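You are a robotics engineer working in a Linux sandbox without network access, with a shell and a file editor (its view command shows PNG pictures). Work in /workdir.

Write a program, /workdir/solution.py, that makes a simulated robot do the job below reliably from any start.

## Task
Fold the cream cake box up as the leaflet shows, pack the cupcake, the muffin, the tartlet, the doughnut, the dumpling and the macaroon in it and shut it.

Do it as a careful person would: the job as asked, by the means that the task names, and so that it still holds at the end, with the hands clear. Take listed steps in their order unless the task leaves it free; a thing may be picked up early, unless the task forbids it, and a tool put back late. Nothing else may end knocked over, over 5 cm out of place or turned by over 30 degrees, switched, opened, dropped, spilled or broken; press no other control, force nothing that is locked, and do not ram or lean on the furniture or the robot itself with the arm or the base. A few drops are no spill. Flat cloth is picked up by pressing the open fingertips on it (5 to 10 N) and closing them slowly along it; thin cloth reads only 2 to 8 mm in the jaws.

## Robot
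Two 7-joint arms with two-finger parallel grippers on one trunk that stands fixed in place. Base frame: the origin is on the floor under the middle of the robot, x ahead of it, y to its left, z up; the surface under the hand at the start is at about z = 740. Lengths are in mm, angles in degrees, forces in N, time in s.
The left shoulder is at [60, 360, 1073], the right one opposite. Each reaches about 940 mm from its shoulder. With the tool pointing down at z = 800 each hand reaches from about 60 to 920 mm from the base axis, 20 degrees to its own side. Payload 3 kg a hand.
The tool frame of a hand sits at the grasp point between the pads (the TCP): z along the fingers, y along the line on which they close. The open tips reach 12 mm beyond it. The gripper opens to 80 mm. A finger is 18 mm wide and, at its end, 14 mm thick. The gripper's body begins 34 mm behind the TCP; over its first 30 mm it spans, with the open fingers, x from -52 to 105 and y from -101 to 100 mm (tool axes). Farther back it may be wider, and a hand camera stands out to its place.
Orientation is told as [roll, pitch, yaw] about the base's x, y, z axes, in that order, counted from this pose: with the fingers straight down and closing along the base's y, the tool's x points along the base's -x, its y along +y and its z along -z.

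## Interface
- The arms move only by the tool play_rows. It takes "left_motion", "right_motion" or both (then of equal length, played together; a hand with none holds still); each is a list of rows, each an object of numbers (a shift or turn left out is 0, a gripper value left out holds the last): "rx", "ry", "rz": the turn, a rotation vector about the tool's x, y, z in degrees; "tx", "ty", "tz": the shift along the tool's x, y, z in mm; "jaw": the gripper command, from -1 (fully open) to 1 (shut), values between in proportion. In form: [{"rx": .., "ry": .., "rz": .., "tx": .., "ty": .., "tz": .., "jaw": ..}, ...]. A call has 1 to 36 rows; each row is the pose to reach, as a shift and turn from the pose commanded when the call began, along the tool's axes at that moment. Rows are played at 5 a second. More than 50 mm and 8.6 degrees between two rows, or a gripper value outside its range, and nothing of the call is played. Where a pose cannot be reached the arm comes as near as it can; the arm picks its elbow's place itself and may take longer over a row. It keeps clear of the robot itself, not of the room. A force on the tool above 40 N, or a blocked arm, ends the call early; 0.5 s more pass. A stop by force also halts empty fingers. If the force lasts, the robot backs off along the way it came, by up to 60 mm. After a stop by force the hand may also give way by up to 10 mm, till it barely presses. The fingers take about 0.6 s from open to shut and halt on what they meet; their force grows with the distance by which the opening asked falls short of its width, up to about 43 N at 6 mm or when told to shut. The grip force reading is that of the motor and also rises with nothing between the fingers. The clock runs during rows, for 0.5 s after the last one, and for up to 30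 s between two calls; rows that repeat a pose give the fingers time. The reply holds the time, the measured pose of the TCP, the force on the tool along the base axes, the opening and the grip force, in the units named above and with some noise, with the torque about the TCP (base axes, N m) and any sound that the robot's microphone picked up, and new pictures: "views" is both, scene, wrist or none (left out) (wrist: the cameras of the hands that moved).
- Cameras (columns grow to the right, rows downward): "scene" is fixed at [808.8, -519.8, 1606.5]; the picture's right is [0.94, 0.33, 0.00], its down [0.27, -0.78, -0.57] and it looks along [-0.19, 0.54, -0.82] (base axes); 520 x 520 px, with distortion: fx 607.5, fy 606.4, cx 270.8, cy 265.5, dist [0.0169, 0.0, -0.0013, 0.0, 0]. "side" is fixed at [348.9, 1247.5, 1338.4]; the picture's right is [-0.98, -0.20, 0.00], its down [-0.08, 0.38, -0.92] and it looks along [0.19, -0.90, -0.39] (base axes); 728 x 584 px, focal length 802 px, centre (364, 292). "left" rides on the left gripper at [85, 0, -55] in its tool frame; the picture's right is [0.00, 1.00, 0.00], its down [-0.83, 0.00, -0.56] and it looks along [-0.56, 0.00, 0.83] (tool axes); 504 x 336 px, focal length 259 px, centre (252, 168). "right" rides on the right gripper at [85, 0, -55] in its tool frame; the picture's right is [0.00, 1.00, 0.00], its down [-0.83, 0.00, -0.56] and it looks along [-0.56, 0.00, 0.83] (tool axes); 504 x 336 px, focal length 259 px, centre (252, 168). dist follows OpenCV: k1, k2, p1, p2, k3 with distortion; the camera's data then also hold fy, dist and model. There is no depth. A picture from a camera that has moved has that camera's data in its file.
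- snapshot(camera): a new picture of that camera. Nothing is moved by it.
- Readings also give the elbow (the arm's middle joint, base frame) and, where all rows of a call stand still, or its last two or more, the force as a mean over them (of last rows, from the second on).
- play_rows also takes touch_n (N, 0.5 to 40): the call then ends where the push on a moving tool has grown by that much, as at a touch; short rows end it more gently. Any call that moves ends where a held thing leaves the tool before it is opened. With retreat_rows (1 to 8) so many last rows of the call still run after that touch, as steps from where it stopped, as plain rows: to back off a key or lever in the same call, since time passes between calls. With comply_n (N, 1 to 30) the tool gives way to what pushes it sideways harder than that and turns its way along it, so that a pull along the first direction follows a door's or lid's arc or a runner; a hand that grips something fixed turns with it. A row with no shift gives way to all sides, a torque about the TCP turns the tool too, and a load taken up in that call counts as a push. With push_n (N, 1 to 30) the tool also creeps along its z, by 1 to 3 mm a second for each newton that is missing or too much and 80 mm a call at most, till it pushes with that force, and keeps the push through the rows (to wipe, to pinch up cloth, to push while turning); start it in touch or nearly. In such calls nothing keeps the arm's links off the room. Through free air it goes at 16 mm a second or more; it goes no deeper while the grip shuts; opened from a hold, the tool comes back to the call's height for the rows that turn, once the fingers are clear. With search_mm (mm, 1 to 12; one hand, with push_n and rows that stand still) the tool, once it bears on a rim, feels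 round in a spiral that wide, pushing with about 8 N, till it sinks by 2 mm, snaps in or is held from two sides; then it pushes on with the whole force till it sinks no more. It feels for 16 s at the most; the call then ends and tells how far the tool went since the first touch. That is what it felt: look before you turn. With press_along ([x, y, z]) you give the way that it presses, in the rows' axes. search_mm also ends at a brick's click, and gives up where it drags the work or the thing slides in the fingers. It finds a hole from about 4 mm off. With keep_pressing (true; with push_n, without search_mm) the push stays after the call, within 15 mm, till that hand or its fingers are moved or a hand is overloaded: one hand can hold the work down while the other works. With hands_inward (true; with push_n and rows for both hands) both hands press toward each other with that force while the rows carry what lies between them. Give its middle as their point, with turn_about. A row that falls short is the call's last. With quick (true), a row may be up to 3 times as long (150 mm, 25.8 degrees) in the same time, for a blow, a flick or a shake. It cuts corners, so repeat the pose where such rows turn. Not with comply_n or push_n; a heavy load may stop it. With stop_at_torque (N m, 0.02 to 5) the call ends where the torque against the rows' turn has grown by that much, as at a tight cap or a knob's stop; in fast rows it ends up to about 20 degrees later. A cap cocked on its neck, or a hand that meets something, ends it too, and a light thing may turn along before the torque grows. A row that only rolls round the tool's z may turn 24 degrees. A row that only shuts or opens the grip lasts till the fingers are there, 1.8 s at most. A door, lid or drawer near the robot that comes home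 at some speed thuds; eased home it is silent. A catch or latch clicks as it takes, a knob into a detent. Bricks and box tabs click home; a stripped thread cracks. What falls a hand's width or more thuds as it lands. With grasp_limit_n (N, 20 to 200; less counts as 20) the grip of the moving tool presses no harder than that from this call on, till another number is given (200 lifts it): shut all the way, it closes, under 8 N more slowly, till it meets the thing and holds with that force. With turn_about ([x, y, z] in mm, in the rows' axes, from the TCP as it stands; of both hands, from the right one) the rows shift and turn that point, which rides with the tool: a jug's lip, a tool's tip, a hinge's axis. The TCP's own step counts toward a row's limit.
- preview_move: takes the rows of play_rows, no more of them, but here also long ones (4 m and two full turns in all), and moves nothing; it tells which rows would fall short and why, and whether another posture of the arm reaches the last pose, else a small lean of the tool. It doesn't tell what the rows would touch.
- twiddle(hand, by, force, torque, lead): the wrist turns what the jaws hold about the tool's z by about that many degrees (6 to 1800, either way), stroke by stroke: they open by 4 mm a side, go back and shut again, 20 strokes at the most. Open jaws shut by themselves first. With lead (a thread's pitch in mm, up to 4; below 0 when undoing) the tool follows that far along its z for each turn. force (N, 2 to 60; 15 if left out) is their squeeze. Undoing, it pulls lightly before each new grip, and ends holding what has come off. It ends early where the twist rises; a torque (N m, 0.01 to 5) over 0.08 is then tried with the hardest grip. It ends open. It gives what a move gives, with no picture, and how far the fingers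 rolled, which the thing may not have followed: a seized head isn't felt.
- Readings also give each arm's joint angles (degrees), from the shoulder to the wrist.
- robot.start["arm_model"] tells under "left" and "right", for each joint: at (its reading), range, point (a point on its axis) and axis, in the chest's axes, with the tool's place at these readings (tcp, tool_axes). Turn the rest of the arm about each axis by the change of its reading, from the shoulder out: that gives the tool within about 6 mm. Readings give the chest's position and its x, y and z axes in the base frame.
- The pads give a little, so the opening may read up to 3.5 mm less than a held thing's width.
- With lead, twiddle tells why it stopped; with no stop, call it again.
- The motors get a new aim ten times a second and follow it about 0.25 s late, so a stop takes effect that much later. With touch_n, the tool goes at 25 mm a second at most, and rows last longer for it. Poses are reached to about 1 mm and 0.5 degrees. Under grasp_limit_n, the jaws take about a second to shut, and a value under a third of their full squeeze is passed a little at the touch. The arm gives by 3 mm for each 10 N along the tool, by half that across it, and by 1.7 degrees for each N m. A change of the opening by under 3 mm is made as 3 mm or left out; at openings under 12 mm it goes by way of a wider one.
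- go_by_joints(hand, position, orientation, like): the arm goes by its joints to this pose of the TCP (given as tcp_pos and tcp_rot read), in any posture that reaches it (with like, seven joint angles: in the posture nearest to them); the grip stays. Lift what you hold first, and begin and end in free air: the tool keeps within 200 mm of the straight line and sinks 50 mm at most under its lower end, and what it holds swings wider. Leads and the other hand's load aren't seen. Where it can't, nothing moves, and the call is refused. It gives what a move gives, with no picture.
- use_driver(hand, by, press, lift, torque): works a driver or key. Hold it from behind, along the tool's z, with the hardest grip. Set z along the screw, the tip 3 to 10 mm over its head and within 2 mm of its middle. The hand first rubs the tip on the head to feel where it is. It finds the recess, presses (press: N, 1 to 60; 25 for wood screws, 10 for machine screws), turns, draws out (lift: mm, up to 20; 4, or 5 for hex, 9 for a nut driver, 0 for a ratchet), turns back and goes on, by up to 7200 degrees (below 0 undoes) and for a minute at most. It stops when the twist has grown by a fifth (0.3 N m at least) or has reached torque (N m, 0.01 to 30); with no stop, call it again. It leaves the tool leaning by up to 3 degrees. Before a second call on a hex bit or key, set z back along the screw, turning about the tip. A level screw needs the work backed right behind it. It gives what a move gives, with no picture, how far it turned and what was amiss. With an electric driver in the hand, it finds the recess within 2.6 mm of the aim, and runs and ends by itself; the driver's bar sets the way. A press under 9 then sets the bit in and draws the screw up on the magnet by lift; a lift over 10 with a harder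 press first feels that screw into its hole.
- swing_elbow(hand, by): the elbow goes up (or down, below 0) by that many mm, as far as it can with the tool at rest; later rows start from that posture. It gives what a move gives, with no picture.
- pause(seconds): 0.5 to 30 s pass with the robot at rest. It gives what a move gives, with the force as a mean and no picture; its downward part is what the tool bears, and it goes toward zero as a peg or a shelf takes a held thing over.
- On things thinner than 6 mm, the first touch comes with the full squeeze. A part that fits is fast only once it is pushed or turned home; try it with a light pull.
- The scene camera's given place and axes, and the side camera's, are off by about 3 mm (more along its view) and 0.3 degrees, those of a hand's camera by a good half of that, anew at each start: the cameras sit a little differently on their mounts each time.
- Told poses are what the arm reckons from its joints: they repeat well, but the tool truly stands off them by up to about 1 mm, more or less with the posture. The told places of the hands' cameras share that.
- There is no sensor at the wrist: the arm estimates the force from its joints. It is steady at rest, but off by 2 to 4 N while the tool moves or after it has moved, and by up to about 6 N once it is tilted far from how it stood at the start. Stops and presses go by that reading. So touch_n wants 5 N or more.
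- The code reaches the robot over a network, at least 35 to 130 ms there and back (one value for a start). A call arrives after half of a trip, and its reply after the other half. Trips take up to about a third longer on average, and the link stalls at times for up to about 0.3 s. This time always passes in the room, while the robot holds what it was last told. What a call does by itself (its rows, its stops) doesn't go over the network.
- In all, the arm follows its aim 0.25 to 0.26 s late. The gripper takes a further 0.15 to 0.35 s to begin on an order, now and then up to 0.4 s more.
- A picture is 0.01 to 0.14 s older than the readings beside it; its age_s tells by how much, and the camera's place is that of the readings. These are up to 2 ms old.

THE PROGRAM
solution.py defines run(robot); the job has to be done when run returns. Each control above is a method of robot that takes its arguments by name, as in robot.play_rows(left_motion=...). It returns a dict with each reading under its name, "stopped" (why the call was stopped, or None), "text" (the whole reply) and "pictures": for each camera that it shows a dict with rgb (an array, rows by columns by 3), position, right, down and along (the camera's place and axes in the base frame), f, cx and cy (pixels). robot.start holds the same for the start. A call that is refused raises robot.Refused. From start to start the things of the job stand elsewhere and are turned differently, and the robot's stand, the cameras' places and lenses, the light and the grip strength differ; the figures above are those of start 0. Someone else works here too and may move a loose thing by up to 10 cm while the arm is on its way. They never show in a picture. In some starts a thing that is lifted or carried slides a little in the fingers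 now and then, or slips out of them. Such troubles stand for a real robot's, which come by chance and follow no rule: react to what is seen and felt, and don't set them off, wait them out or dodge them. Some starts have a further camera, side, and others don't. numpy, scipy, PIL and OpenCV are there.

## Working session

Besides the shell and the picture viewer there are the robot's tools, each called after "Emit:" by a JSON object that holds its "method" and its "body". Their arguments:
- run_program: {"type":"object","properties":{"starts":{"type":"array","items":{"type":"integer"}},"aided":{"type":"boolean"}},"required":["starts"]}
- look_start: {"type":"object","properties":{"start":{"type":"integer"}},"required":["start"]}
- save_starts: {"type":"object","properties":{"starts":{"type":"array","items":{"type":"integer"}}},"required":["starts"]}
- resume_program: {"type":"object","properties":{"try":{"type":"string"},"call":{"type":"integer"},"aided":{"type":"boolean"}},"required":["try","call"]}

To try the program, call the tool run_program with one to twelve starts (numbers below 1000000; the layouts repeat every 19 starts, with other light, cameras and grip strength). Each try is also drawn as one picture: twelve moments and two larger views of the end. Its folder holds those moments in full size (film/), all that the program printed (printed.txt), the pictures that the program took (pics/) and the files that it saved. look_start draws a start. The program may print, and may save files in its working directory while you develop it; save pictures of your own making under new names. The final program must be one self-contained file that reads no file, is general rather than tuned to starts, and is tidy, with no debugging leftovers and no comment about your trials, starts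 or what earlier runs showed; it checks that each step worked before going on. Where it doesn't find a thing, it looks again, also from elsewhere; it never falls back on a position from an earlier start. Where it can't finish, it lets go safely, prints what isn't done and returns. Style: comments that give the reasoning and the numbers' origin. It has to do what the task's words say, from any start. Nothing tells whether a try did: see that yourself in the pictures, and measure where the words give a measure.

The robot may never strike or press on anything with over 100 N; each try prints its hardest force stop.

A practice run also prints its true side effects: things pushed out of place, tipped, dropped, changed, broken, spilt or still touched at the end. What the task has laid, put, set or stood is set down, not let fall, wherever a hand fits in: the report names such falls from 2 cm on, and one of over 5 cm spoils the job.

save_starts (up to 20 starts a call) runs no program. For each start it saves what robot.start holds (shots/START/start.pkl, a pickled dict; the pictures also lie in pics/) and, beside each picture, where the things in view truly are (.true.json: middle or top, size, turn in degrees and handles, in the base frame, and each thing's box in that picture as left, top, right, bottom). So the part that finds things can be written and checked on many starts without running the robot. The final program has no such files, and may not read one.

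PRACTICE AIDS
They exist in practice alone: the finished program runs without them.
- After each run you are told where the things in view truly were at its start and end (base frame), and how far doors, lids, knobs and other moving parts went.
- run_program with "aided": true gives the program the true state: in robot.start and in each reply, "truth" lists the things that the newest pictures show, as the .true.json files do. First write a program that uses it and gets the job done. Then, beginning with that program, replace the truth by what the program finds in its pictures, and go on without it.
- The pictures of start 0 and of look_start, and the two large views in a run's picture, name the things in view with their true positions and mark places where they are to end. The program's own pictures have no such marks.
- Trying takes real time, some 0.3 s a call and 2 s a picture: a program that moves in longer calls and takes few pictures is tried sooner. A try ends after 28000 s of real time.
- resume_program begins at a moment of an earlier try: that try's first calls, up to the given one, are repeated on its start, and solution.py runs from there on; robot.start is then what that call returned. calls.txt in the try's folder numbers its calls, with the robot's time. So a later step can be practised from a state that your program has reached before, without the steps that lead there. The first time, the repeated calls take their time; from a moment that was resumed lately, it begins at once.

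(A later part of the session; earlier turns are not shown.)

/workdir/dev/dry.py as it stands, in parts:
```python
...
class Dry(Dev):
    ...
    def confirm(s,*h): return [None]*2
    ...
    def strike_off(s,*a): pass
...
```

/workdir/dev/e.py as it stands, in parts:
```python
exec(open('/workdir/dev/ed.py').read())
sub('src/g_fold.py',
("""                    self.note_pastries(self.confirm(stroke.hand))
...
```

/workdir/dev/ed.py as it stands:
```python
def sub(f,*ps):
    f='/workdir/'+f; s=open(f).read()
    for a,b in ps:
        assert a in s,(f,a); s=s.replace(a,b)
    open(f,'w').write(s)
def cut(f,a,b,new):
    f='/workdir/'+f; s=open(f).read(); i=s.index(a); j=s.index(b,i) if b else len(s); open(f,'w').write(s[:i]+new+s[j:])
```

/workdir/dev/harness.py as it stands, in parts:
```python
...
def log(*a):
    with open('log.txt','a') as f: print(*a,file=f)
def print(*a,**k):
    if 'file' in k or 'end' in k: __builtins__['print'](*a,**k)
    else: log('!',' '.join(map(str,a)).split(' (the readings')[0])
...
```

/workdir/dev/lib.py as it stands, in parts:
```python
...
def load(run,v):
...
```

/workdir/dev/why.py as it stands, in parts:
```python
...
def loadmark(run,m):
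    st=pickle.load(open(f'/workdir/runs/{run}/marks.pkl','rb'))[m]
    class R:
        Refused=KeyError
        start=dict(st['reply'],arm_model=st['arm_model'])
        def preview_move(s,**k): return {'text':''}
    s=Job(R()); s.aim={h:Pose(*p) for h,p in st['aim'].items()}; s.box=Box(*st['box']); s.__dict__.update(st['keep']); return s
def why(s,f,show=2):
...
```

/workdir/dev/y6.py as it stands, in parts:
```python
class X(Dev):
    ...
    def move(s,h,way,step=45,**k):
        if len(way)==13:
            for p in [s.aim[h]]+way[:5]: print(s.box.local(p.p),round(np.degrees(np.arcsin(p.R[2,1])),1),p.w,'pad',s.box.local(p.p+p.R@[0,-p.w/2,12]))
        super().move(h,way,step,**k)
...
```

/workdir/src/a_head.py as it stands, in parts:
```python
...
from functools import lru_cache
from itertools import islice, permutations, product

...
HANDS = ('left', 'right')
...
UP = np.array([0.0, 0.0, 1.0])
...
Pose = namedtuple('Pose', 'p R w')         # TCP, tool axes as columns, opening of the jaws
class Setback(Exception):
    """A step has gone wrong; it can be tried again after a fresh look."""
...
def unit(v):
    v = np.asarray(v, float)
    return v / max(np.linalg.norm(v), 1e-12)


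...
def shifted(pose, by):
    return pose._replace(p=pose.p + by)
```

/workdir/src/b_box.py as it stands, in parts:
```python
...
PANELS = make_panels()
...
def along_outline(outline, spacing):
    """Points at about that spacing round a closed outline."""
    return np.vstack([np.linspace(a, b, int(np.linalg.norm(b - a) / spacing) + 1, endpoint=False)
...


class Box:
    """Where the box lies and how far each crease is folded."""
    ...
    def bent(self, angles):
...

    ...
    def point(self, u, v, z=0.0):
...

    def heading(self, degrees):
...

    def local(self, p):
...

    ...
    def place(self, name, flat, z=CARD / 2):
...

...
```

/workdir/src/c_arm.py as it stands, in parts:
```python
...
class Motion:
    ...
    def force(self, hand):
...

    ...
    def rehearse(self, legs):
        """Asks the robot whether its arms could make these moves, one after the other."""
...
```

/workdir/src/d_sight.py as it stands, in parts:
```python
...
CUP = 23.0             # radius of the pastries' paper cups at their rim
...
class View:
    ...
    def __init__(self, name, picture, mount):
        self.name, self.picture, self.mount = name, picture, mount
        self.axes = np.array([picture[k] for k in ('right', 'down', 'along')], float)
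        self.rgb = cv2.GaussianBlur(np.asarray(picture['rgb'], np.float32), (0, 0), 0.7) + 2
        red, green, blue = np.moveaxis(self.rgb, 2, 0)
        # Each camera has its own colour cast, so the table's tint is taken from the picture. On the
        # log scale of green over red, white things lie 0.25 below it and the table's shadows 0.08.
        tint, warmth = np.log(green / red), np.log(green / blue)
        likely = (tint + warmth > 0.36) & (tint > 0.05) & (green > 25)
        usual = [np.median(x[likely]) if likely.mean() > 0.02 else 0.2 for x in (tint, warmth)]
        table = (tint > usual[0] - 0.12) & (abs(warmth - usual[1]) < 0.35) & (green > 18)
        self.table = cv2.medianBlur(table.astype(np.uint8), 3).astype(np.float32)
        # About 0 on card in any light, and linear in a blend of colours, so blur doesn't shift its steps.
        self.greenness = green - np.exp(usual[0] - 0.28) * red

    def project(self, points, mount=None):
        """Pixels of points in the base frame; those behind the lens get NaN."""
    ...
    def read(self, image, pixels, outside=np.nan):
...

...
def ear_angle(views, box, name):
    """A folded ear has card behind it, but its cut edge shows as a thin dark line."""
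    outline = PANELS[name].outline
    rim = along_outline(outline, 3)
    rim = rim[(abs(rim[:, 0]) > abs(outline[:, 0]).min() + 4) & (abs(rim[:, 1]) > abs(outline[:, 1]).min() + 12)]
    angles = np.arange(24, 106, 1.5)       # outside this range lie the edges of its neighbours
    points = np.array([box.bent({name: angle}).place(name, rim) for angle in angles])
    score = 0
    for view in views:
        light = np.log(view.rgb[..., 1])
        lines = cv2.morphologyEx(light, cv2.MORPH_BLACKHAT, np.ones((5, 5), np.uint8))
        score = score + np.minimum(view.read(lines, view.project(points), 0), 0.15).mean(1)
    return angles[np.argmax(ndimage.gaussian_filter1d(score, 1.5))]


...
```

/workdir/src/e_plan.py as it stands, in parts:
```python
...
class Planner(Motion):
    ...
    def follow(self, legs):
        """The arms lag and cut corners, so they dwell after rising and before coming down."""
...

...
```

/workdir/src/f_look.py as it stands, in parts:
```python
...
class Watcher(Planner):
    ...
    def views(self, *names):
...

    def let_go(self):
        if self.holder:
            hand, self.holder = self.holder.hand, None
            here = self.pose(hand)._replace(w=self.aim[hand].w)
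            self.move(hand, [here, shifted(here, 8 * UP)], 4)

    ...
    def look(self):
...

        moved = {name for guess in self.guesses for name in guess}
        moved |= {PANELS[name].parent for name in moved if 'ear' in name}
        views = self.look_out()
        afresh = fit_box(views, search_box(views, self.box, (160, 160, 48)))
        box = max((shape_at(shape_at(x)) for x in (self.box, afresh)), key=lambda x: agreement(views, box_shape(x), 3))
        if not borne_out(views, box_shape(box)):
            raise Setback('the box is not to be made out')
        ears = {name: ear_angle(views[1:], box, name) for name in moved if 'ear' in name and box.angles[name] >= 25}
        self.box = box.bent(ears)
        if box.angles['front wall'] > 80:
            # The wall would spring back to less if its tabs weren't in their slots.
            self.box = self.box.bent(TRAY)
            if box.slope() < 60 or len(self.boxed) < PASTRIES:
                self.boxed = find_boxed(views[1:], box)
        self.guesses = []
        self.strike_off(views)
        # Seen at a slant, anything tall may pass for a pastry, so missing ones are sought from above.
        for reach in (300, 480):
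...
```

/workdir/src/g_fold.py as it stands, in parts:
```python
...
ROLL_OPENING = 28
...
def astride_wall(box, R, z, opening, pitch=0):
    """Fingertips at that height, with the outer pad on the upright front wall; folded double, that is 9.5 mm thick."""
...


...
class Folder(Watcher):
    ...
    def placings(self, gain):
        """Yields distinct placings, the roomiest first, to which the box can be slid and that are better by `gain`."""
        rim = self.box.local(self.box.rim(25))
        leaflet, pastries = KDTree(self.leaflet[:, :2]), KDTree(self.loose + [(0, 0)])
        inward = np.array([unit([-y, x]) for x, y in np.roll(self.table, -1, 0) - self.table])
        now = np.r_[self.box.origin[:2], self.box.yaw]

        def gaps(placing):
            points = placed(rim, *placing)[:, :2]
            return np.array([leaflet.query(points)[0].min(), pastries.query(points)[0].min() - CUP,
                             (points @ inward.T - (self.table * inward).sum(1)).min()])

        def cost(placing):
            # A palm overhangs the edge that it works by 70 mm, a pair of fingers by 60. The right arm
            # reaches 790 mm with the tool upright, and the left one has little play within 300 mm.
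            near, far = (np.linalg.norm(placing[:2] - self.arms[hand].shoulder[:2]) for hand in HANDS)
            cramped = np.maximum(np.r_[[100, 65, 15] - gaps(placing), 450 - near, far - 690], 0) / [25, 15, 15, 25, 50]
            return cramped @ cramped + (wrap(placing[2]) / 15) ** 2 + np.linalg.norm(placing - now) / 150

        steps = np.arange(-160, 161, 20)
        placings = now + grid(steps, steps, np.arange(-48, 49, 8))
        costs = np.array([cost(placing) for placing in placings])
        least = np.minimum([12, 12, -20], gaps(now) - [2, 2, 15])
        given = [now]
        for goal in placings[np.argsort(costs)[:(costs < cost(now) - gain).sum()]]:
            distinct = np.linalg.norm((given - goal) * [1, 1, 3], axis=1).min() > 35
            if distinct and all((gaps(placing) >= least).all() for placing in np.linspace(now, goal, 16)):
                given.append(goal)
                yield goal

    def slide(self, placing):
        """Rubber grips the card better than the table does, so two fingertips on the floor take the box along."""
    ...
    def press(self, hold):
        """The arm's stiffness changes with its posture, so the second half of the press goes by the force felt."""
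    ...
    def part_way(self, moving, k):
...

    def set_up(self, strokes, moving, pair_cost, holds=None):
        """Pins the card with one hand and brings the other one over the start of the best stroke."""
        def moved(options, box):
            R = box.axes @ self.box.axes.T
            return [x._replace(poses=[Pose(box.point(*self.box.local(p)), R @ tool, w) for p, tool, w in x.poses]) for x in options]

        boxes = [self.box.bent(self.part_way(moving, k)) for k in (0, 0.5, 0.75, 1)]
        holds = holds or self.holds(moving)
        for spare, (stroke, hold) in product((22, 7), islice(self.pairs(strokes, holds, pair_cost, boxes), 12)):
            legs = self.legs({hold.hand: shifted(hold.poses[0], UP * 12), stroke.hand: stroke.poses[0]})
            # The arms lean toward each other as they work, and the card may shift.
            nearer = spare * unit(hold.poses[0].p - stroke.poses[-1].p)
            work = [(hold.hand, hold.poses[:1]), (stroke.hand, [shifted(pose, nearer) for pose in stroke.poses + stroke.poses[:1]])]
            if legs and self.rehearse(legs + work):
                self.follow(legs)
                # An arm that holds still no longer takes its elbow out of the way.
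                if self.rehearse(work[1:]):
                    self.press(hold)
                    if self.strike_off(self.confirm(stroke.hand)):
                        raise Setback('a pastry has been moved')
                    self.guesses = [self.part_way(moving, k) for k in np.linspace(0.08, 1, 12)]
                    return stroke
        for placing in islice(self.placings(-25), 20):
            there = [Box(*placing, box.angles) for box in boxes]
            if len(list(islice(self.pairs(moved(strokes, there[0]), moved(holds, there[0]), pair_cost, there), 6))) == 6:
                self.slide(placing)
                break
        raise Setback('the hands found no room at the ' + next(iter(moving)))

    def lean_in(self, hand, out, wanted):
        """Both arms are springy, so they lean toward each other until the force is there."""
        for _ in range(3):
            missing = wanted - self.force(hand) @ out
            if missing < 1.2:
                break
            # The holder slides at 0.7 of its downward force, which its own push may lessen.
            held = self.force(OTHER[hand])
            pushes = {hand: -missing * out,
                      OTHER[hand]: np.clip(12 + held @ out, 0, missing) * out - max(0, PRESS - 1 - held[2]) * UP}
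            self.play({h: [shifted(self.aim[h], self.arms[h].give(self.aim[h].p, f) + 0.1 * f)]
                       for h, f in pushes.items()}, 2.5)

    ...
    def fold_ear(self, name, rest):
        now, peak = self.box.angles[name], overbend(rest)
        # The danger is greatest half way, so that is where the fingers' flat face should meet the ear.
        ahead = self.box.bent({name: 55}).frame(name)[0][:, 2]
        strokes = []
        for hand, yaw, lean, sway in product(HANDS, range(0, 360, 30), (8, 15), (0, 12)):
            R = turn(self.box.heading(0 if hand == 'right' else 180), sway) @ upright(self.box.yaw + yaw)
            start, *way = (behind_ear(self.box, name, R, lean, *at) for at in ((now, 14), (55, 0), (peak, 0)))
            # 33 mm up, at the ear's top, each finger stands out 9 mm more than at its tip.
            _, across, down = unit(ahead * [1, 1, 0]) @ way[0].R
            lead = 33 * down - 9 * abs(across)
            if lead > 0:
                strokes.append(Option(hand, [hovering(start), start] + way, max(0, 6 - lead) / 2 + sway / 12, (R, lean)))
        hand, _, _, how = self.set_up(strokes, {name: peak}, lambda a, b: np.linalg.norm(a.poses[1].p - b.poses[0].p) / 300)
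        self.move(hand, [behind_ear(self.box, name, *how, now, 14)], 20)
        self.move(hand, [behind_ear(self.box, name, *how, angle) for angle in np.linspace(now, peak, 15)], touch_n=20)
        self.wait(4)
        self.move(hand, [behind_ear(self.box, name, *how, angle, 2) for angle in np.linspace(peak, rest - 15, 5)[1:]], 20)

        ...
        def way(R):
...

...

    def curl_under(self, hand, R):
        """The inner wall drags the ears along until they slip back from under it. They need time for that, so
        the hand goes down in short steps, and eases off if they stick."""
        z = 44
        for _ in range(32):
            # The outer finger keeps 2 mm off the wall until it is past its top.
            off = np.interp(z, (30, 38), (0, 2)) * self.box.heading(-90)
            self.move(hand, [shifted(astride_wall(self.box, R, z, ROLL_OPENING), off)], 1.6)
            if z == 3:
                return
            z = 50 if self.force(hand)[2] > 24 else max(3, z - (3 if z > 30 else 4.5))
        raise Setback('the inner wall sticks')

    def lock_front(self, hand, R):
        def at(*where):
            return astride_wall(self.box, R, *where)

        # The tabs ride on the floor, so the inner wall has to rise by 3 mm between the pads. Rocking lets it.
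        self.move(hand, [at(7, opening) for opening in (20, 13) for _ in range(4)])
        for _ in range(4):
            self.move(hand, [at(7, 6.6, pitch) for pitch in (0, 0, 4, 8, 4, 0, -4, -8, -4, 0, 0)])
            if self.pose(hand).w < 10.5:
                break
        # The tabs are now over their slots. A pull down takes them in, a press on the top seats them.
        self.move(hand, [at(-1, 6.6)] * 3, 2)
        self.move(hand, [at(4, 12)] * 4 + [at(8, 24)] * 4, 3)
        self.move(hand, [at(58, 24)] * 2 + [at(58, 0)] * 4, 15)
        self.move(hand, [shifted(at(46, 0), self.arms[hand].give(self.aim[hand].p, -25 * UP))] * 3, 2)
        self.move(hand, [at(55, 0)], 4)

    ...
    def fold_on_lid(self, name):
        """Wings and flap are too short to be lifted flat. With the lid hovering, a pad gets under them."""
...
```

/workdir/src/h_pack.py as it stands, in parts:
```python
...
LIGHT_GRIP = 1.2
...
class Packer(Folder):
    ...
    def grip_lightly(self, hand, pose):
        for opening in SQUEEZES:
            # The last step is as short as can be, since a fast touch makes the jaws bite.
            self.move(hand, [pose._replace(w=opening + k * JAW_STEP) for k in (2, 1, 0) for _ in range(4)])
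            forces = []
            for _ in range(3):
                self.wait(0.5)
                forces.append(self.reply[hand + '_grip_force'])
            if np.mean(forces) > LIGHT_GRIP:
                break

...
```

Emit:
{"method": "run_program", "body": {"starts": [16,14], "aided": true}}

```text
start 16: the program ran to its end; ended at 622 s after 902 calls; force stops 0; side effects: none; picture: runs/114_start16/film.png
truly, at the start (base frame, mm): cream cake box middle [598.0, 219.0, 741.0], turned -15.0 degrees; cupcake middle [643.0, -127.0, 754.0], turned -86.0 degrees; cream cake box inside top [599.0, 221.0, 743.0], turned -15.0 degrees; muffin middle [463.0, -98.0, 755.0], turned 34.0 degrees; tartlet middle [564.0, -64.0, 752.0], turned 127.0 degrees; doughnut middle [584.0, -289.0, 754.0], turned -158.0 degrees; dumpling middle [439.0, -3.0, 755.0], turned -129.0 degrees; macaroon middle [531.0, -195.0, 755.0], turned 70.0 degrees; cream cake box back wall middle [624.0, 314.0, 741.0], turned to -0.0 degrees (shut 90.0, open 0.0); cream cake box left back ear middle [508.0, 345.0, 741.0], turned to 0.0 degrees (shut 90.0, open 0.0); cream cake box lid middle [649.0, 403.0, 741.0], turned to 0.0 degrees (shut 90.0, open 0.0); cream cake box left side middle [482.0, 251.0, 741.0], turned to 0.0 degrees (shut 90.0, open 0.0); cream cake box inner wall middle [559.0, 77.0, 741.0], turned to 0.0 degrees (shut 90.0, open 0.0); cream cake box right back ear middle [740.0, 281.0, 741.0], turned to 0.0 degrees (shut 90.0, open 0.0); cream cake box left lid wing middle [543.0, 436.0, 741.0], turned to 0.0 degrees (shut 90.0, open 0.0); cream cake box right side middle [714.0, 187.0, 741.0], turned to 0.0 degrees (shut 90.0, open 0.0)
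truly, at the end (base frame, mm): cream cake box middle [598.0, 219.0, 741.0], turned -15.0 degrees; cupcake middle [643.0, -127.0, 754.0], turned -86.0 degrees; cream cake box inside top [599.0, 221.0, 743.0], turned -15.0 degrees; muffin middle [463.0, -98.0, 755.0], turned 34.0 degrees; tartlet middle [564.0, -65.0, 752.0], turned 128.0 degrees; doughnut middle [584.0, -289.0, 754.0], turned -158.0 degrees; dumpling middle [439.0, -3.0, 755.0], turned -129.0 degrees; macaroon middle [531.0, -195.0, 755.0], turned 71.0 degrees; cream cake box inner wall middle [559.0, 77.0, 741.0], turned to 0.0 degrees (shut 90.0, open 0.0); cream cake box wall top middle [565.0, 100.0, 741.0], turned to -0.0 degrees (shut 90.0, open 0.0); cream cake box front wall middle [572.0, 124.0, 741.0], turned to -0.0 degrees (shut 90.0, open 0.0); cream cake box left front ear middle [455.0, 154.0, 741.0], turned to -0.0 degrees (shut 90.0, open 0.0); cream cake box left back ear middle [508.0, 345.0, 741.0], turned to 0.0 degrees (shut 90.0, open 0.0); cream cake box left lid wing middle [543.0, 436.0, 741.0], turned to 0.0 degrees (shut 90.0, open 0.0); cream cake box right front ear middle [688.0, 90.0, 741.0], turned to -0.0 degrees (shut 90.0, open 0.0); cream cake box left side middle [482.0, 251.0, 741.0], turned to 0.0 degrees (shut 90.0, open 0.0)
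truly, parts that move: cream cake box back wall turns from 90 (shut) to 0 (open) degrees: -0 at the start, -0 to -0 on the way, -0 at the end; cream cake box left back ear turns from 90 (shut) to 0 (open) degrees: 0 at the start, 0 to 0 on the way, 0 at the end; cream cake box lid turns from 90 (shut) to 0 (open) degrees: 0 at the start, 0 to 0 on the way, 0 at the end; cream cake box left side turns from 90 (shut) to 0 (open) degrees: 0 at the start, 0 to 0 on the way, 0 at the end; cream cake box inner wall turns from 90 (shut) to 0 (open) degrees: 0 at the start, 0 to 0 on the way, 0 at the end; cream cake box right back ear turns from 90 (shut) to 0 (open) degrees: 0 at the start, 0 to 0 on the way, 0 at the end; cream cake box left lid wing turns from 90 (shut) to 0 (open) degrees: 0 at the start, 0 to 0 on the way, 0 at the end; cream cake box right side turns from 90 (shut) to 0 (open) degrees: 0 at the start, 0 to 0 on the way, 0 at the end

start 14: the program ran to its end; ended at 684 s after 902 calls; force stops 0; side effects: none; picture: runs/114_start14/film.png
truly, at the start (base frame, mm): cream cake box middle [567.0, 172.0, 741.0], turned 3.0 degrees; cupcake middle [723.0, -106.0, 754.0], turned -77.0 degrees; cream cake box inside top [567.0, 174.0, 743.0], turned 3.0 degrees; muffin middle [495.0, -280.0, 755.0], turned 79.0 degrees; tartlet middle [444.0, -150.0, 752.0], turned -165.0 degrees; doughnut middle [585.0, -93.0, 754.0], turned 6.0 degrees; dumpling middle [447.0, -23.0, 755.0], turned 49.0 degrees; macaroon middle [602.0, -317.0, 755.0], turned -95.0 degrees; cream cake box back wall middle [562.0, 270.0, 741.0], turned to -0.0 degrees (shut 90.0, open 0.0); cream cake box right side middle [688.0, 179.0, 741.0], turned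 to 0.0 degrees (shut 90.0, open 0.0); cream cake box front wall middle [573.0, 74.0, 741.0], turned to -0.0 degrees (shut 90.0, open 0.0); cream cake box wall top middle [574.0, 49.0, 741.0], turned to -0.0 degrees (shut 90.0, open 0.0); cream cake box right back ear middle [682.0, 276.0, 741.0], turned to 0.0 degrees (shut 90.0, open 0.0); cream cake box right front ear middle [693.0, 78.0, 741.0], turned to -0.0 degrees (shut 90.0, open 0.0); cream cake box left side middle [447.0, 166.0, 741.0], turned to 0.0 degrees (shut 90.0, open 0.0); cream cake box inner wall middle [575.0, 25.0, 741.0], turned to 0.0 degrees (shut 90.0, open 0.0)
truly, at the end (base frame, mm): cream cake box middle [567.0, 172.0, 741.0], turned 3.0 degrees; cupcake middle [723.0, -106.0, 754.0], turned -77.0 degrees; cream cake box inside top [567.0, 174.0, 743.0], turned 3.0 degrees; muffin middle [495.0, -280.0, 755.0], turned 79.0 degrees; tartlet middle [445.0, -150.0, 752.0], turned -164.0 degrees; doughnut middle [585.0, -93.0, 754.0], turned 6.0 degrees; dumpling middle [447.0, -24.0, 755.0], turned 48.0 degrees; macaroon middle [602.0, -317.0, 755.0], turned -95.0 degrees; cream cake box left lid wing middle [446.0, 360.0, 741.0], turned to 0.0 degrees (shut 90.0, open 0.0); cream cake box lid flap middle [552.0, 452.0, 741.0], turned to 0.0 degrees (shut 90.0, open 0.0); cream cake box lid middle [557.0, 363.0, 741.0], turned to 0.0 degrees (shut 90.0, open 0.0); cream cake box left back ear middle [442.0, 263.0, 741.0], turned to 0.0 degrees (shut 90.0, open 0.0); cream cake box inner wall middle [575.0, 25.0, 741.0], turned to 0.0 degrees (shut 90.0, open 0.0); cream cake box back wall middle [562.0, 270.0, 741.0], turned to -0.0 degrees (shut 90.0, open 0.0); cream cake box wall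 top middle [574.0, 49.0, 741.0], turned to -0.0 degrees (shut 90.0, open 0.0); cream cake box left front ear middle [452.0, 66.0, 741.0], turned to -0.0 degrees (shut 90.0, open 0.0)
truly, parts that move: cream cake box back wall turns from 90 (shut) to 0 (open) degrees: -0 at the start, -0 to -0 on the way, -0 at the end; cream cake box right side turns from 90 (shut) to 0 (open) degrees: 0 at the start, 0 to 0 on the way, 0 at the end; cream cake box front wall turns from 90 (shut) to 0 (open) degrees: -0 at the start, -0 to -0 on the way, -0 at the end; cream cake box wall top turns from 90 (shut) to 0 (open) degrees: -0 at the start, -0 to -0 on the way, -0 at the end; cream cake box right back ear turns from 90 (shut) to 0 (open) degrees: 0 at the start, 0 to 0 on the way, 0 at the end; cream cake box right front ear turns from 90 (shut) to 0 (open) degrees: -0 at the start, -0 to -0 on the way, -0 at the end; cream cake box left side turns from 90 (shut) to 0 (open) degrees: 0 at the start, 0 to 0 on the way, 0 at the end; cream cake box inner wall turns from 90 (shut) to 0 (open) degrees: 0 at the start, 0 to 0 on the way, 0 at the end
```

```bash
cd /workdir && cat > dev/rr.py <<'E'
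import pickle,sys,glob
for fn in sorted(glob.glob(f'/workdir/runs/{sys.argv[1]}*/R.pkl')):
    R=pickle.load(open(fn,'rb')); print(fn[14:26])
    last=None; line=''
    for f,k,w,S in R:
        if len(S)<2: continue
        if f!=last: print(line); line=f'{f[:4]}:'; last=f
        o=[];p=None
        for t,x,F in S:
            if p is None or abs(x-p)>0.75: o.append((f'@{t-S[0][0]:.1f} ' if p else '')+f'{x}'+(f'/{F}' if F>0.6 else '')); p=x
        line+=f' [{w:.1f}] '+' '.join(o)
    print(line)
E
python3 dev/rr.py 114
```

```text
114_start14/

dump: [42.4] 42.2 [42.4] 42.2 [42.4] 42.4 [41.7] 41.6/0.8 [41.7] 41.8/1.0 [41.7] 41.9/0.8 [43.7] 44.0 [42.4] 42.1
tart: [42.4] 42.2 [42.4] 42.4/0.8 [42.4] 42.6/0.8 [41.7] 41.8/1.4 [41.7] 41.9 [41.7] 38.7/2.7 @1.3 41.9/0.8 [43.7] 44.2 @2.5 43.4 [42.4] 42.4/0.7
maca: [42.4] 43.4/4.2 [42.4] 43.2/3.7 [42.4] 43.0/4.5 [41.7] 42.6/6.1 [41.7] 42.2/7.5 [41.7] 42.7/5.7 [43.7] 44.2/1.2 [42.4] 43.0/4.7
muff: [42.4] 42.2 [42.4] 42.4 [42.4] 42.6 [41.7] 41.8/0.7 [41.7] 41.9 [41.7] 40.0/1.3 [43.7] 44.0 [42.4] 42.2
114_start16/

dump: [42.4] 42.6/1.9 [42.4] 42.2/1.5 [42.4] 41.9/1.4 [41.7] 36.6/8.6 @1.1 42.2/1.7 [41.7] 41.6/1.3 [41.7] 37.6/10.3 @1.2 41.9/4.8 @3.4 37.6/10.8 @4.6 42.2/1.6 @5.7 40.9/1.2 @6.8 42.2/1.1 [43.7] 43.9 [42.4] 42.6/1.3
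tart: [42.4] 42.6/1.1 [42.4] 37.6/9.3 @1.2 42.6/4.8 @3.4 52.5 @4.6 42.9/0.7 [42.4] 37.3/9.8 @1.1 43.2 @2.3 38.0/9.6 @3.4 42.9/0.8 @4.6 37.0/8.8 @5.7 42.9/1.9 [41.7] 38.9/12.9 @1.2 42.6/0.7 @2.3 41.2 @3.4 42.2/0.7 [41.7] 38.9/13.2 @1.1 42.2/1.0 [41.7] 41.9/1.6 [43.7] 38.3/8.7 @1.2 44.2 [42.4] 42.6/0.7
maca: [42.4] 40.6/15.6 [42.4] 42.9/2.7 [42.4] 40.6/15.5 [41.7] 40.3/16.1 [41.7] 42.2/2.8 [41.7] 42.6/2.3 [43.7] 43.9 [42.4] 42.9/2.9
muff: [42.4] 42.6/1.0 [42.4] 41.6/1.9 [42.4] 41.6/2.0 [41.7] 41.6 [41.7] 37.0/9.0 @1.1 41.9/1.4 [41.7] 36.6/9.3 @1.1 41.9/0.9 [43.7] 42.2/1.9 [42.4] 42.6/0.9
```

```bash
cd /workdir
python3 - <<'E'
exec(open('/workdir/dev/ed.py').read())
sub('src/h_pack.py',("""            if np.mean(forces) > LIGHT_GRIP:
""","""            if min(forces) > LIGHT_GRIP:        # a bite passes within a second, and holds nothing
"""))
sub('src/g_fold.py',("(8, 15), (0, 12)):","(8, 15), (0, 12, 24, 34)):"))
E
python3 dev/plans.py; grep -c "rehearsal failed" runs/112_start1[12]/log.txt; sed -n '/^== 25 /,/^28 /p' runs/112_start12/log.txt | grep -E "rehearsal|^[0-9!]" | cut -c1-330 | awk 'NR%6==1' | head -12
```

```text
0 [572. 116.   1.] -> [552. 156.   1.]
1 [554. 114.  -9.] -> [534. 134.  -1.]
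2 [512.  99.   3.] -> [512. 179.  -5.]
3 [701. 171. -16.] -> [641. 191.  -8.]
4 [584. 150.  -0.] -> [544. 170.  -0.]
5 [465. 132.  -8.] -> [465. 172.  -0.]
6 [501. 269. -22.] -> [481. 269.   2.]
7 [522. 244.  43.] -> [482. 304.  -5.]
8 [661. 132.  -3.] -> [581. 192.  -3.]
9 [585. 302.  24.] -> [545. 302.   0.]
10 [635.  63. -12.]
11 [644. 217.  -1.]
12 [447. 203.  10.] -> [467. 223.   2.]
13 [542. 265.  20.] -> [562. 285.  -4.]
14 [569. 171.   3.] -> [529. 231.  -5.]
15 [578. 132.  -4.] -> [518. 172.  -4.]
16 [599. 218. -15.]
17 [512. 197. -23.] -> [492. 237.   1.]
18 [467. 208. -11.] -> [487. 228.  -3.]
runs/112_start11/log.txt:4
runs/112_start12/log.txt:16
! Setback: the hands found no room at the left lid wing
! Setback: the hands found no room at the left lid wing
```

View /workdir/dev/a.png

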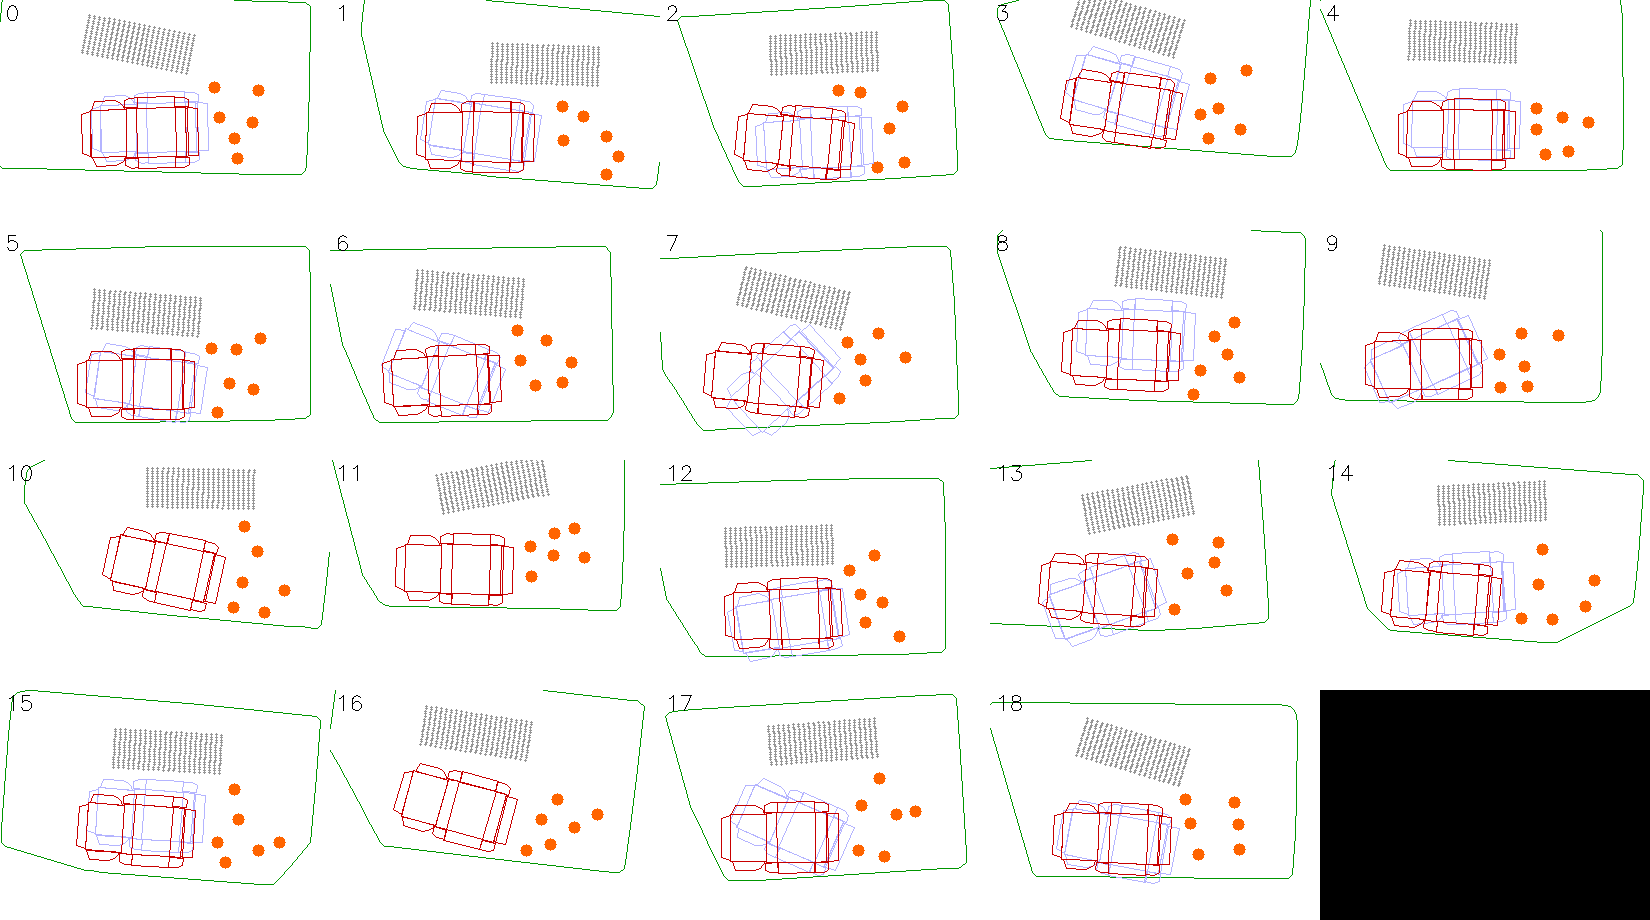

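```bash
cd /workdir && cat > /tmp/t.py <<'E'
exec(open('/workdir/dev/why.py').read())
for m in (24,25,26,28,30,33,34,35):
    s=loadmark('112_start12',m); t=time.time(); why(s,lambda s:s.fold_on_lid('left lid wing'),1)
for r,m in (('112_start11',7),('112_start9',9),('112_start13',9),('112_start10',7)):
    s=loadmark(r,m); t=time.time(); why(s,lambda s:s.fold_ear('right front ear',84),2); print(round(time.time()-t,1))
E
python3 /tmp/t.py; grep "rehearsal failed" runs/112_start12/log.txt | cut -c1-330 | tail -8
```

```text
[460. 174.] 4 all {'l': 2, 'r': 2} reach {} clear {'l': 2, 'r': 2} both {} pairs 0 []
[490. 172.] 4 all {'l': 2, 'r': 2} reach {} clear {'l': 2, 'r': 2} both {} pairs 0 []
[446. 209.] -2 all {'l': 2, 'r': 2} reach {} clear {'l': 2, 'r': 2} both {} pairs 0 []
[478. 157.] 4 all {'l': 2, 'r': 2} reach {'r': 2} clear {'l': 2, 'r': 2} both {'r': 2} pairs 0 []
[478. 179.] 0 all {'l': 2, 'r': 2} reach {} clear {'l': 2, 'r': 2} both {} pairs 0 []
[482. 182.] 1 all {'l': 2, 'r': 2} reach {} clear {'l': 2, 'r': 2} both {} pairs 0 []
[468. 256.] 0 all {'l': 2, 'r': 2} reach {'l': 2} clear {'l': 2, 'r': 2} both {'l': 2} pairs 30 [(('l', -134, 0), ('r', 0, 0), (80, 0))]
[468. 256.] 0 all {'l': 6, 'r': 6} reach {'l': 5} clear {'l': 6, 'r': 6} both {'l': 5} pairs 30 [(('l', -90, 0), ('r', 90, -17), (0, -30))]
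[640. 216.] 0 all {'l': 16, 'r': 86} reach {'l': 4} clear {'l': 16, 'r': 53} both {'l': 4} pairs 0 []
1.6
[549. 306.] -9 all {'l': 16, 'r': 86} reach {'l': 11, 'r': 31} clear {'l': 16, 'r': 61} both {'l': 11, 'r': 16} pairs 30 [(('r', 118, -22), ('l', -90, 0), (0, 105)), (('r', 118, -22), ('l', -90, 0), (-45, 60))]
2.6
[514. 300.] -3 all {'l': 16, 'r': 86} reach {'l': 13, 'r': 79} clear {'l': 16, 'r': 86} both {'l': 13, 'r': 79} pairs 30 [(('r', 120, -15), ('l', -180, 0), (-70, 105)), (('r', 120, -15), ('l', -60, -17), (-70, 105))]
4.3
[632.  94.] 0 all {'l': 16, 'r': 86} reach {'r': 22} clear {'l': 16, 'r': 86} both {'r': 22} pairs 30 [(('r', 88, -22), ('l', -90, 0), (70, 105)), (('r', 88, -22), ('l', -90, 0), (0, 105))]
1.7
  (rehearsal failed) [('l', [-129, -20, 72], 0, -12)] 4 rows left hand : row 4 (row 4:  the robot's body; short by 10.0 mm and 0.0 degrees; another posture of the arm reaches the last pose)
  (rehearsal failed) [('r', [45, -60, 15], 150, 0), ('l', [-130, -25, 72], 0, -12)] 9 rows left hand : row 8 (row 8:  the other arm; short by 28.0 mm and 0.0 degrees; another posture of the arm reaches the last pose)
  (rehearsal failed) [('r', [75, -30, 17], 180, -17), ('l', [-129, -20, 72], 0, -12)] 9 rows left hand : row 9 (row 9:  the robot's body; short by 10.0 mm and 0.0 degrees; another posture of the arm reaches the last pose)
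  (rehearsal failed) [('r', [-45, -60, 15], 90, 0), ('l', [-147, 71, 71], -91, -4)] 11 rows left hand : row 10, 11 (row 10:  the other arm; short by 27.0 mm and 10.0 degrees; another posture of the arm reaches the last pose)
  (rehearsal failed) [('r', [-70, -105, 15], 90, 0), ('l', [-151, 70, 72], -91, -4)] 11 rows left hand : row 11 (row 11:  the other arm; short by 69.0 mm and 20.0 degrees; another posture of the arm reaches the last pose)
  (rehearsal failed) [('r', [0, -60, 15], 90, 0), ('l', [-140, 73, 71], -91, -4)] 11 rows left hand : row 10, 11 (row 10:  the other arm; short by 26.0 mm and 10.0 degrees; another posture of the arm reaches the last pose)
  (rehearsal failed) [('r', [0, -79, 73], 0, 0)] 5 rows right hand : row 4 (row 4:  the other arm; short by 5.0 mm and 4.0 degrees; another posture of the arm reaches the last pose)
  (rehearsal failed) [('l', [-2, 101, 17], -120, -17), ('r', [0, -79, 73], 180, 0)] 11 rows right hand : row 10 (row 10:  the other arm; short by 4.0 mm and 3.0 degrees; another posture of the arm reaches the last pose)
```

```bash
cd /workdir && cp -r src dev/src_ctx9 && python3 - <<'E'
exec(open('/workdir/dev/ed.py').read())
sub('src/g_fold.py',("""            return np.array([leaflet.query(points)[0].min(), pastries.query(points)[0].min() - CUP,
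                             (points @ inward.T - (self.table * inward).sum(1)).min()])
""","""            return np.array([leaflet.query(points)[0].min(), pastries.query(points)[0].min() - CUP,
                             (points @ inward.T - (self.table * inward).sum(1)).min(),
                             np.linalg.norm(points - self.arms['left'].shoulder[:2], axis=1).min()])
"""),("""            near, far = (np.linalg.norm(placing[:2] - self.arms[hand].shoulder[:2]) for hand in HANDS)
            cramped = np.maximum(np.r_[[100, 65, 15] - gaps(placing), 450 - near, far - 690], 0) / [25, 15, 15, 25, 50]
""","""            far = np.linalg.norm(placing[:2] - self.arms['right'].shoulder[:2])
            cramped = np.maximum(np.r_[[100, 65, 15, 315] - gaps(placing), far - 690], 0) / [25, 15, 15, 25, 50]
"""),("least = np.minimum([12, 12, -20], gaps(now) - [2, 2, 15])","least = np.minimum([12, 12, -20, 0], gaps(now) - [2, 2, 15, 0])"))
cut('src/g_fold.py',"    def set_up(self","    def lean_in",'''    def rehearsed(self, pairs, spare):
        """Yields the pairs that the arms can manage with so many mm to spare, with the moves there and at work."""
        for stroke, hold in pairs:
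            legs = self.legs({hold.hand: shifted(hold.poses[0], UP * 12), stroke.hand: stroke.poses[0]})
            # The arms lean toward each other as they work, and the card may shift.
            nearer = spare * unit(hold.poses[0].p - stroke.poses[-1].p)
            work = [(hold.hand, hold.poses[:1]), (stroke.hand, [shifted(pose, nearer) for pose in stroke.poses + stroke.poses[:1]])]
            if legs and self.rehearse(legs + work):
                yield stroke, hold, legs, work

    def find_room(self, strokes, holds, pair_cost, boxes):
        """Slides the box to where one of the strokes can be done."""
        def pairs_at(placing):
            there = [Box(*placing, box.angles) for box in boxes]
            R = there[0].axes @ self.box.axes.T
            moved = [[x._replace(poses=[Pose(there[0].point(*self.box.local(p)), R @ tool, w) for p, tool, w in x.poses])
                      for x in options] for options in (strokes, holds)]
            return list(islice(self.pairs(*moved, pair_cost, there), 4))

        now = np.r_[self.box.origin[:2], self.box.yaw]
        # A slide may fall short by a third, so if possible that much of it should do.
        for (share, spare), placing in product(((0.65, 22), (1, 7)), islice(self.placings(-25), 60)):
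            if pairs_at(now + share * (placing - now)) and any(self.rehearsed(pairs_at(placing), spare)):
                return self.slide(placing)

    def set_up(self, strokes, moving, pair_cost, holds=None):
        """Pins the card with one hand and brings the other one over the start of the best stroke."""
        boxes = [self.box.bent(self.part_way(moving, k)) for k in (0, 0.5, 0.75, 1)]
        holds = holds or self.holds(moving)
        pairs = list(islice(self.pairs(strokes, holds, pair_cost, boxes), 12))
        for stroke, hold, legs, work in chain(self.rehearsed(pairs, 22), self.rehearsed(pairs, 7)):
            self.follow(legs)
            # An arm that holds still no longer takes its elbow out of the way.
            if self.rehearse(work[1:]):
                self.press(hold)
                if self.strike_off(self.confirm(stroke.hand)):
                    raise Setback('a pastry has been moved')
                self.guesses = [self.part_way(moving, k) for k in np.linspace(0.08, 1, 12)]
                return stroke
        self.find_room(strokes, holds, pair_cost, boxes)
        raise Setback('the hands found no room at the ' + next(iter(moving)))

''')
sub('src/a_head.py',("import islice,","import chain, islice,"))
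E
cat > /tmp/t.py <<'E'
exec(open('/workdir/dev/why.py').read())
def tr(r,m,f):
    s=loadmark(r,m); t=time.time(); o=[]
    s.slide=lambda p:o.append(p.round()); 
    def fo(l): raise Setback('ok')
    s.follow=fo
    try: f(s)
    except Setback as e: print(r,m,s.box.origin[:2].round(),round(s.box.yaw),e,o,'generic',next(s.placings(1.5),None),round(time.time()-t))
tr('112_start12',24,lambda s:s.fold_on_lid('left lid wing'))
tr('112_start12',26,lambda s:s.fold_on_lid('left lid wing'))
tr('112_start11',7,lambda s:s.fold_ear('right front ear',84))
E
python3 /tmp/t.py; python3 dev/plans.py | paste -sd'|'
```

```text
112_start12 24 [460. 174.] 4 the hands found no room at the left lid wing [array([500., 174.,   4.])] generic None 5
112_start12 26 [446. 209.] -2 the hands found no room at the left lid wing [array([446., 309.,  -2.])] generic None 4
112_start11 7 [640. 216.] 0 the hands found no room at the right front ear [array([620., 196.,  -8.])] generic None 10
0 [572. 116.   1.] -> [552. 156.   1.]|1 [554. 114.  -9.] -> [534. 134.  -1.]|2 [512.  99.   3.] -> [512. 179.  -5.]|3 [701. 171. -16.] -> [641. 191.  -8.]|4 [584. 150.  -0.] -> [544. 170.  -0.]|5 [465. 132.  -8.] -> [465. 172.  -0.]|6 [501. 269. -22.] -> [501. 269.   2.]|7 [522. 244.  43.] -> [502. 304.  -5.]|8 [661. 132.  -3.] -> [581. 192.  -3.]|9 [585. 302.  24.] -> [545. 302.   0.]|10 [635.  63. -12.]|11 [644. 217.  -1.]|12 [447. 203.  10.] -> [467. 223.   2.]|13 [542. 265.  20.] -> [562. 285.  -4.]|14 [569. 171.   3.] -> [529. 231.  -5.]|15 [578. 132.  -4.] -> [518. 172.  -4.]|16 [599. 218. -15.]|17 [512. 197. -23.] -> [512. 237.  -7.]|18 [467. 208. -11.] -> [487. 228.  -3.]
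```

```bash
cd /workdir && python3 - <<'E'
import glob,re
for f in sorted(glob.glob('runs/1[01][2-9]*/log.txt')):
    T=open(f).read()
    for blk in T.split('== ')[1:]:
        if 'fold_front' in blk.split('\n')[0] and ' w 2' in blk:
            o=[]
            for l in blk.split('\n'):
                m=re.match(r'\s+[lr] [\d.]+ \[(.*?)\] e \[(.*?)\] F \[(.*?)\] w ([\d.]+)',l)
                if m and 24.5<float(m[4])<35:
                    p,e,F=[list(map(float,x.split())) for x in m.groups()[:3]]
                    if p[1]>-75: o.append(f'{p[2]-12:.0f}/{F[2]:.0f}')
            if o: print(f[5:8],f.split('start')[1][:2],blk.split()[0],len(o),' '.join(o[1:17]))
E
```

```text
103 0/ 14 2 45/6
103 1/ 16 2 7/1
103 2/ 17 2 52/6
103 2/ 18 2 3/-0
103 3/ 17 1 
104 0/ 0 7 47/8 45/10 44/14 38/8 36/12 32/13
105 0/ 14 25 48/8 46/10 46/17 46/23 45/28 46/10 46/16 45/22 45/28 46/10 45/16 45/22 45/29 46/10 45/16 45/22
105 0/ 15 13 47/9 45/11 44/15 39/11 38/16 35/17 28/10 24/12 19/10 14/10 9/8 5/2
105 3/ 12 13 49/6 46/6 44/8 40/6 38/8 36/10 31/9 26/7 22/8 16/6 11/6 6/2
105 6/ 21 25 49/6 46/6 45/10 45/16 45/19 45/26 45/11 45/16 45/20 45/25 45/12 45/17 45/20 45/26 45/13 45/18
105 8/ 13 13 48/7 46/8 44/10 44/16 44/21 35/8 31/9 25/9 20/7 16/10 11/8 8/9
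112 10 18 13 48/7 45/8 41/6 39/9 36/10 34/11 30/11 24/9 19/9 14/7 9/6 4/4
112 12 16 9 48/6 45/8 42/6 39/9 38/12 36/12 31/11 28/3
112 12 17 24 46/11 46/17 46/23 46/28 48/6 47/11 46/17 46/19 46/24 47/7 47/11 46/15 46/19 45/22 45/28 47/8
112 12 18 24 44/6 44/12 44/16 44/23 44/27 47/6 47/11 46/15 46/21 45/26 47/7 47/12 46/16 46/21 45/25 47/7
112 12 19 25 44/5 44/11 44/17 44/23 44/28 47/6 47/12 47/16 46/20 45/23 45/30 48/6 47/11 46/15 46/20 46/26
112 12 20 26 44/12 44/15 44/24 44/27 48/4 47/9 47/13 46/18 46/22 45/28 47/7 47/11 46/15 46/22 46/28 48/2
112 12 21 25 44/12 44/16 44/23 44/29 48/5 47/12 47/15 46/20 45/23 45/27 50/2 47/8 47/12 46/18 46/22 46/28
112 12 22 12 44/8 44/14 44/18 34/6 32/5 28/8 23/7 18/4 14/6 9/4 4/2
112 13 14 13 47/7 46/8 43/8 39/8 37/10 36/12 31/12 25/11 21/11 17/12 12/10 6/6
112 14 14 12 45/7 45/11 44/16 37/9 35/11 30/11 25/10 20/9 14/7 10/6 5/4
112 15 14 25 47/6 44/9 44/15 44/20 44/27 45/5 44/10 44/15 44/20 44/25 45/6 44/9 44/15 44/21 44/27 45/6
112 15 15 13 46/6 44/7 41/8 39/9 37/10 34/11 30/9 24/8 18/8 14/5 9/6 4/3
112 16 15 13 48/6 45/7 42/6 40/7 38/9 35/10 31/10 24/7 19/8 15/5 10/4 4/2
112 9/ 20 20 45/9 45/15 45/20 45/24 45/7 45/13 45/19 44/24 45/28 45/6 45/12 45/17 44/22 45/27 45/5 45/10
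112 9/ 22 9 37/7 35/8 31/8 25/8 20/6 15/5 10/4 4/0
```

```bash
cd /workdir && python3 - <<'E'
exec(open('/workdir/dev/ed.py').read())
cut('src/g_fold.py',"    def curl_under(self","    def lock_front",'''    def curl_under(self, hand, R):
        """The inner wall drags the ears along until they slip back from under it. They need time for that, so
        the hand goes down in short steps. If they stick, it eases off and presses farther out, beyond them."""
        def at(z):
            # The outer finger keeps 2 mm off the wall until it is past its top.
            off = np.interp(z, (30, 38), (0, 2)) * self.box.heading(-90)
            return shifted(astride_wall(self.box, R, z, ROLL_OPENING + np.interp(z, (20, 29), (0, wider))), off)

        for wider in (0, 13, 13, 0, 16, 13):
            self.move(hand, [at(48)], 3)
            for z in np.r_[44:29:-3, 29:3:-4.5]:
                self.move(hand, [at(z)], 1.6)
                if self.force(hand)[2] > 24:
                    break
            else:
                return self.move(hand, [at(3)], 1.6)
            self.move(hand, [at(50)], 1.6)
        raise Setback('the inner wall sticks')

''')
sub('src/f_look.py',("""    def let_go(self):
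""","""    def let_go(self):
        for hand in HANDS:
            if 0 < self.aim[hand].w < 20:   # a stroke was cut short while it pinched the card
                self.move(hand, [self.aim[hand]._replace(w=24)] * 4)
"""))
E
cat > /tmp/t.py <<'E'
exec(open('/workdir/dev/lib.py').read())
import re
def sc(views, box, name):
    outline = PANELS[name].outline
    rim = along_outline(outline, 3)
    rim = rim[(abs(rim[:, 0]) > abs(outline[:, 0]).min() + 4) & (abs(rim[:, 1]) > abs(outline[:, 1]).min() + 12)]
    angles = np.arange(24, 106, 1.5)
    points = np.array([box.bent({name: angle}).place(name, rim) for angle in angles])
    score = 0
    for view in views:
        light = np.log(view.rgb[..., 1])
        lines = cv2.morphologyEx(light, cv2.MORPH_BLACKHAT, np.ones((5, 5), np.uint8))
        score = score + np.minimum(view.read(lines, view.project(points), 0), 0.15).mean(1)
    s=ndimage.gaussian_filter1d(score, 1.5); return angles[np.argmax(s)],s.max(),np.median(s)
A={0:[],1:[]}
for f in sorted(glob.glob('/workdir/runs/112_*/log.txt')+glob.glob('/workdir/runs/105_*/log.txt')):
    r=f.split('/')[3]; M=pickle.load(open(f[:-7]+'marks.pkl','rb'))
    for m,v in re.findall(r'\n(\d+) fold_ear \w+ t\d+ v(\d+)',open(f).read())[:8]:
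        s,V,T=load(r,int(v)); b=Box(*M[int(m)]['box'])
        if len(V)<3: continue
        for n in PANELS:
            if 'ear' in n and n in T:
                a,x,med=sc(V[1:],b,n); A[int(T[n]['now']>20)].append((round(x-med,3),round(x/med,1),a,round(T[n]['now']),round(b.angles[n])))
print(len(A[0]),sorted(A[0])[::-1][:12]); print(len(A[1]),sorted(A[1])[:12]); print([a for a in A[1] if abs(a[3]-a[4])>9])
E
python3 /tmp/t.py | sed 's/np.float64//g; s/np.float32//g' | tr -d ' '; python3 dev/multi.py "112_start12 17 d.attempt(d.fold_front);d.attempt(d.fold_front) if d.box.angles['front wall']<80 else 0;d.fold_up()" "112_start15 13 d.attempt(d.fold_front)" "112_start9 19 d.attempt(d.fold_front)" "105_start0 13 d.attempt(d.fold_front)"
```

```text
38[((0.028),(1.9),(105.0),-18,-18),((0.025),(2.1),(100.5),-10,-10),((0.025),(2.0),(105.0),-18,-18),((0.023),(1.9),(105.0),-10,-10),((0.023),(1.9),(105.0),-10,-10),((0.022),(1.7),(103.5),-18,-18),((0.021),(1.8),(66.0),-13,-13),((0.019),(1.8),(24.0),-1,0),((0.017),(1.7),(64.5),-14,-13),((0.016),(1.7),(69.0),-18,-17),((0.016),(1.6),(75.0),-7,-6),((0.016),(1.6),(24.0),-1,0)]
102[((0.029),(2.4),(70.5),72,70),((0.036),(3.0),(70.5),72,70),((0.038),(3.4),(72.0),72,72),((0.039),(2.2),(72.0),73,72),((0.039),(2.9),(70.5),72,70),((0.039),(3.5),(72.0),72,72),((0.039),(3.6),(72.0),72,72),((0.043),(2.5),(70.5),73,72),((0.044),(3.7),(73.5),74,74),((0.045),(3.0),(72.0),73,72),((0.046),(3.1),(72.0),73,72),((0.047),(2.9),(70.5),72,70)]
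[((0.056),(3.1),(79.5),82,12)]
resume 112_start12 call 444 fold_front 
resume 112_start15 call 372 fold_front 
resume 112_start9 call 429 fold_front 
resume 105_start0 call 383 fold_front 
```

```bash
cd /workdir && python3 - <<'E'
exec(open('/workdir/dev/ed.py').read())
sub('src/d_sight.py',("""    return angles[np.argmax(ndimage.gaussian_filter1d(score, 1.5))]
""","""    score = ndimage.gaussian_filter1d(score, 1.5)
    # If the silhouette says that the ear is still open, only a clear line overrules it: stray ones reach 0.03.
    return angles[np.argmax(score)] if box.angles[name] >= 25 or score.max() - np.median(score) > 0.04 else box.angles[name]
"""))
sub('src/f_look.py',("""        ears = {name: ear_angle(views[1:], box, name) for name in moved if 'ear' in name and box.angles[name] >= 25}
        self.box = box.bent(ears)
""","""        ears = {name for guess in self.guesses for name, angle in guess.items() if 'ear' in name and angle >= 25}
        self.box = box.bent({name: ear_angle(views[1:], box, name) for name in ears})
"""))
E
python3 dev/multi.py "112_start12 17 d.fold_up()" "112_start15 13 d.attempt(d.fold_front)" "112_start9 19 d.attempt(d.fold_front)" "105_start0 13 d.attempt(d.fold_front)" "112_start11 7 d.fold_up()"
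```

```text
resume 112_start12 call 444 fold_front 
resume 112_start15 call 372 fold_front 
resume 112_start9 call 429 fold_front 
resume 105_start0 call 383 fold_front 
resume 112_start11 call 191 fold_ear LFE
```

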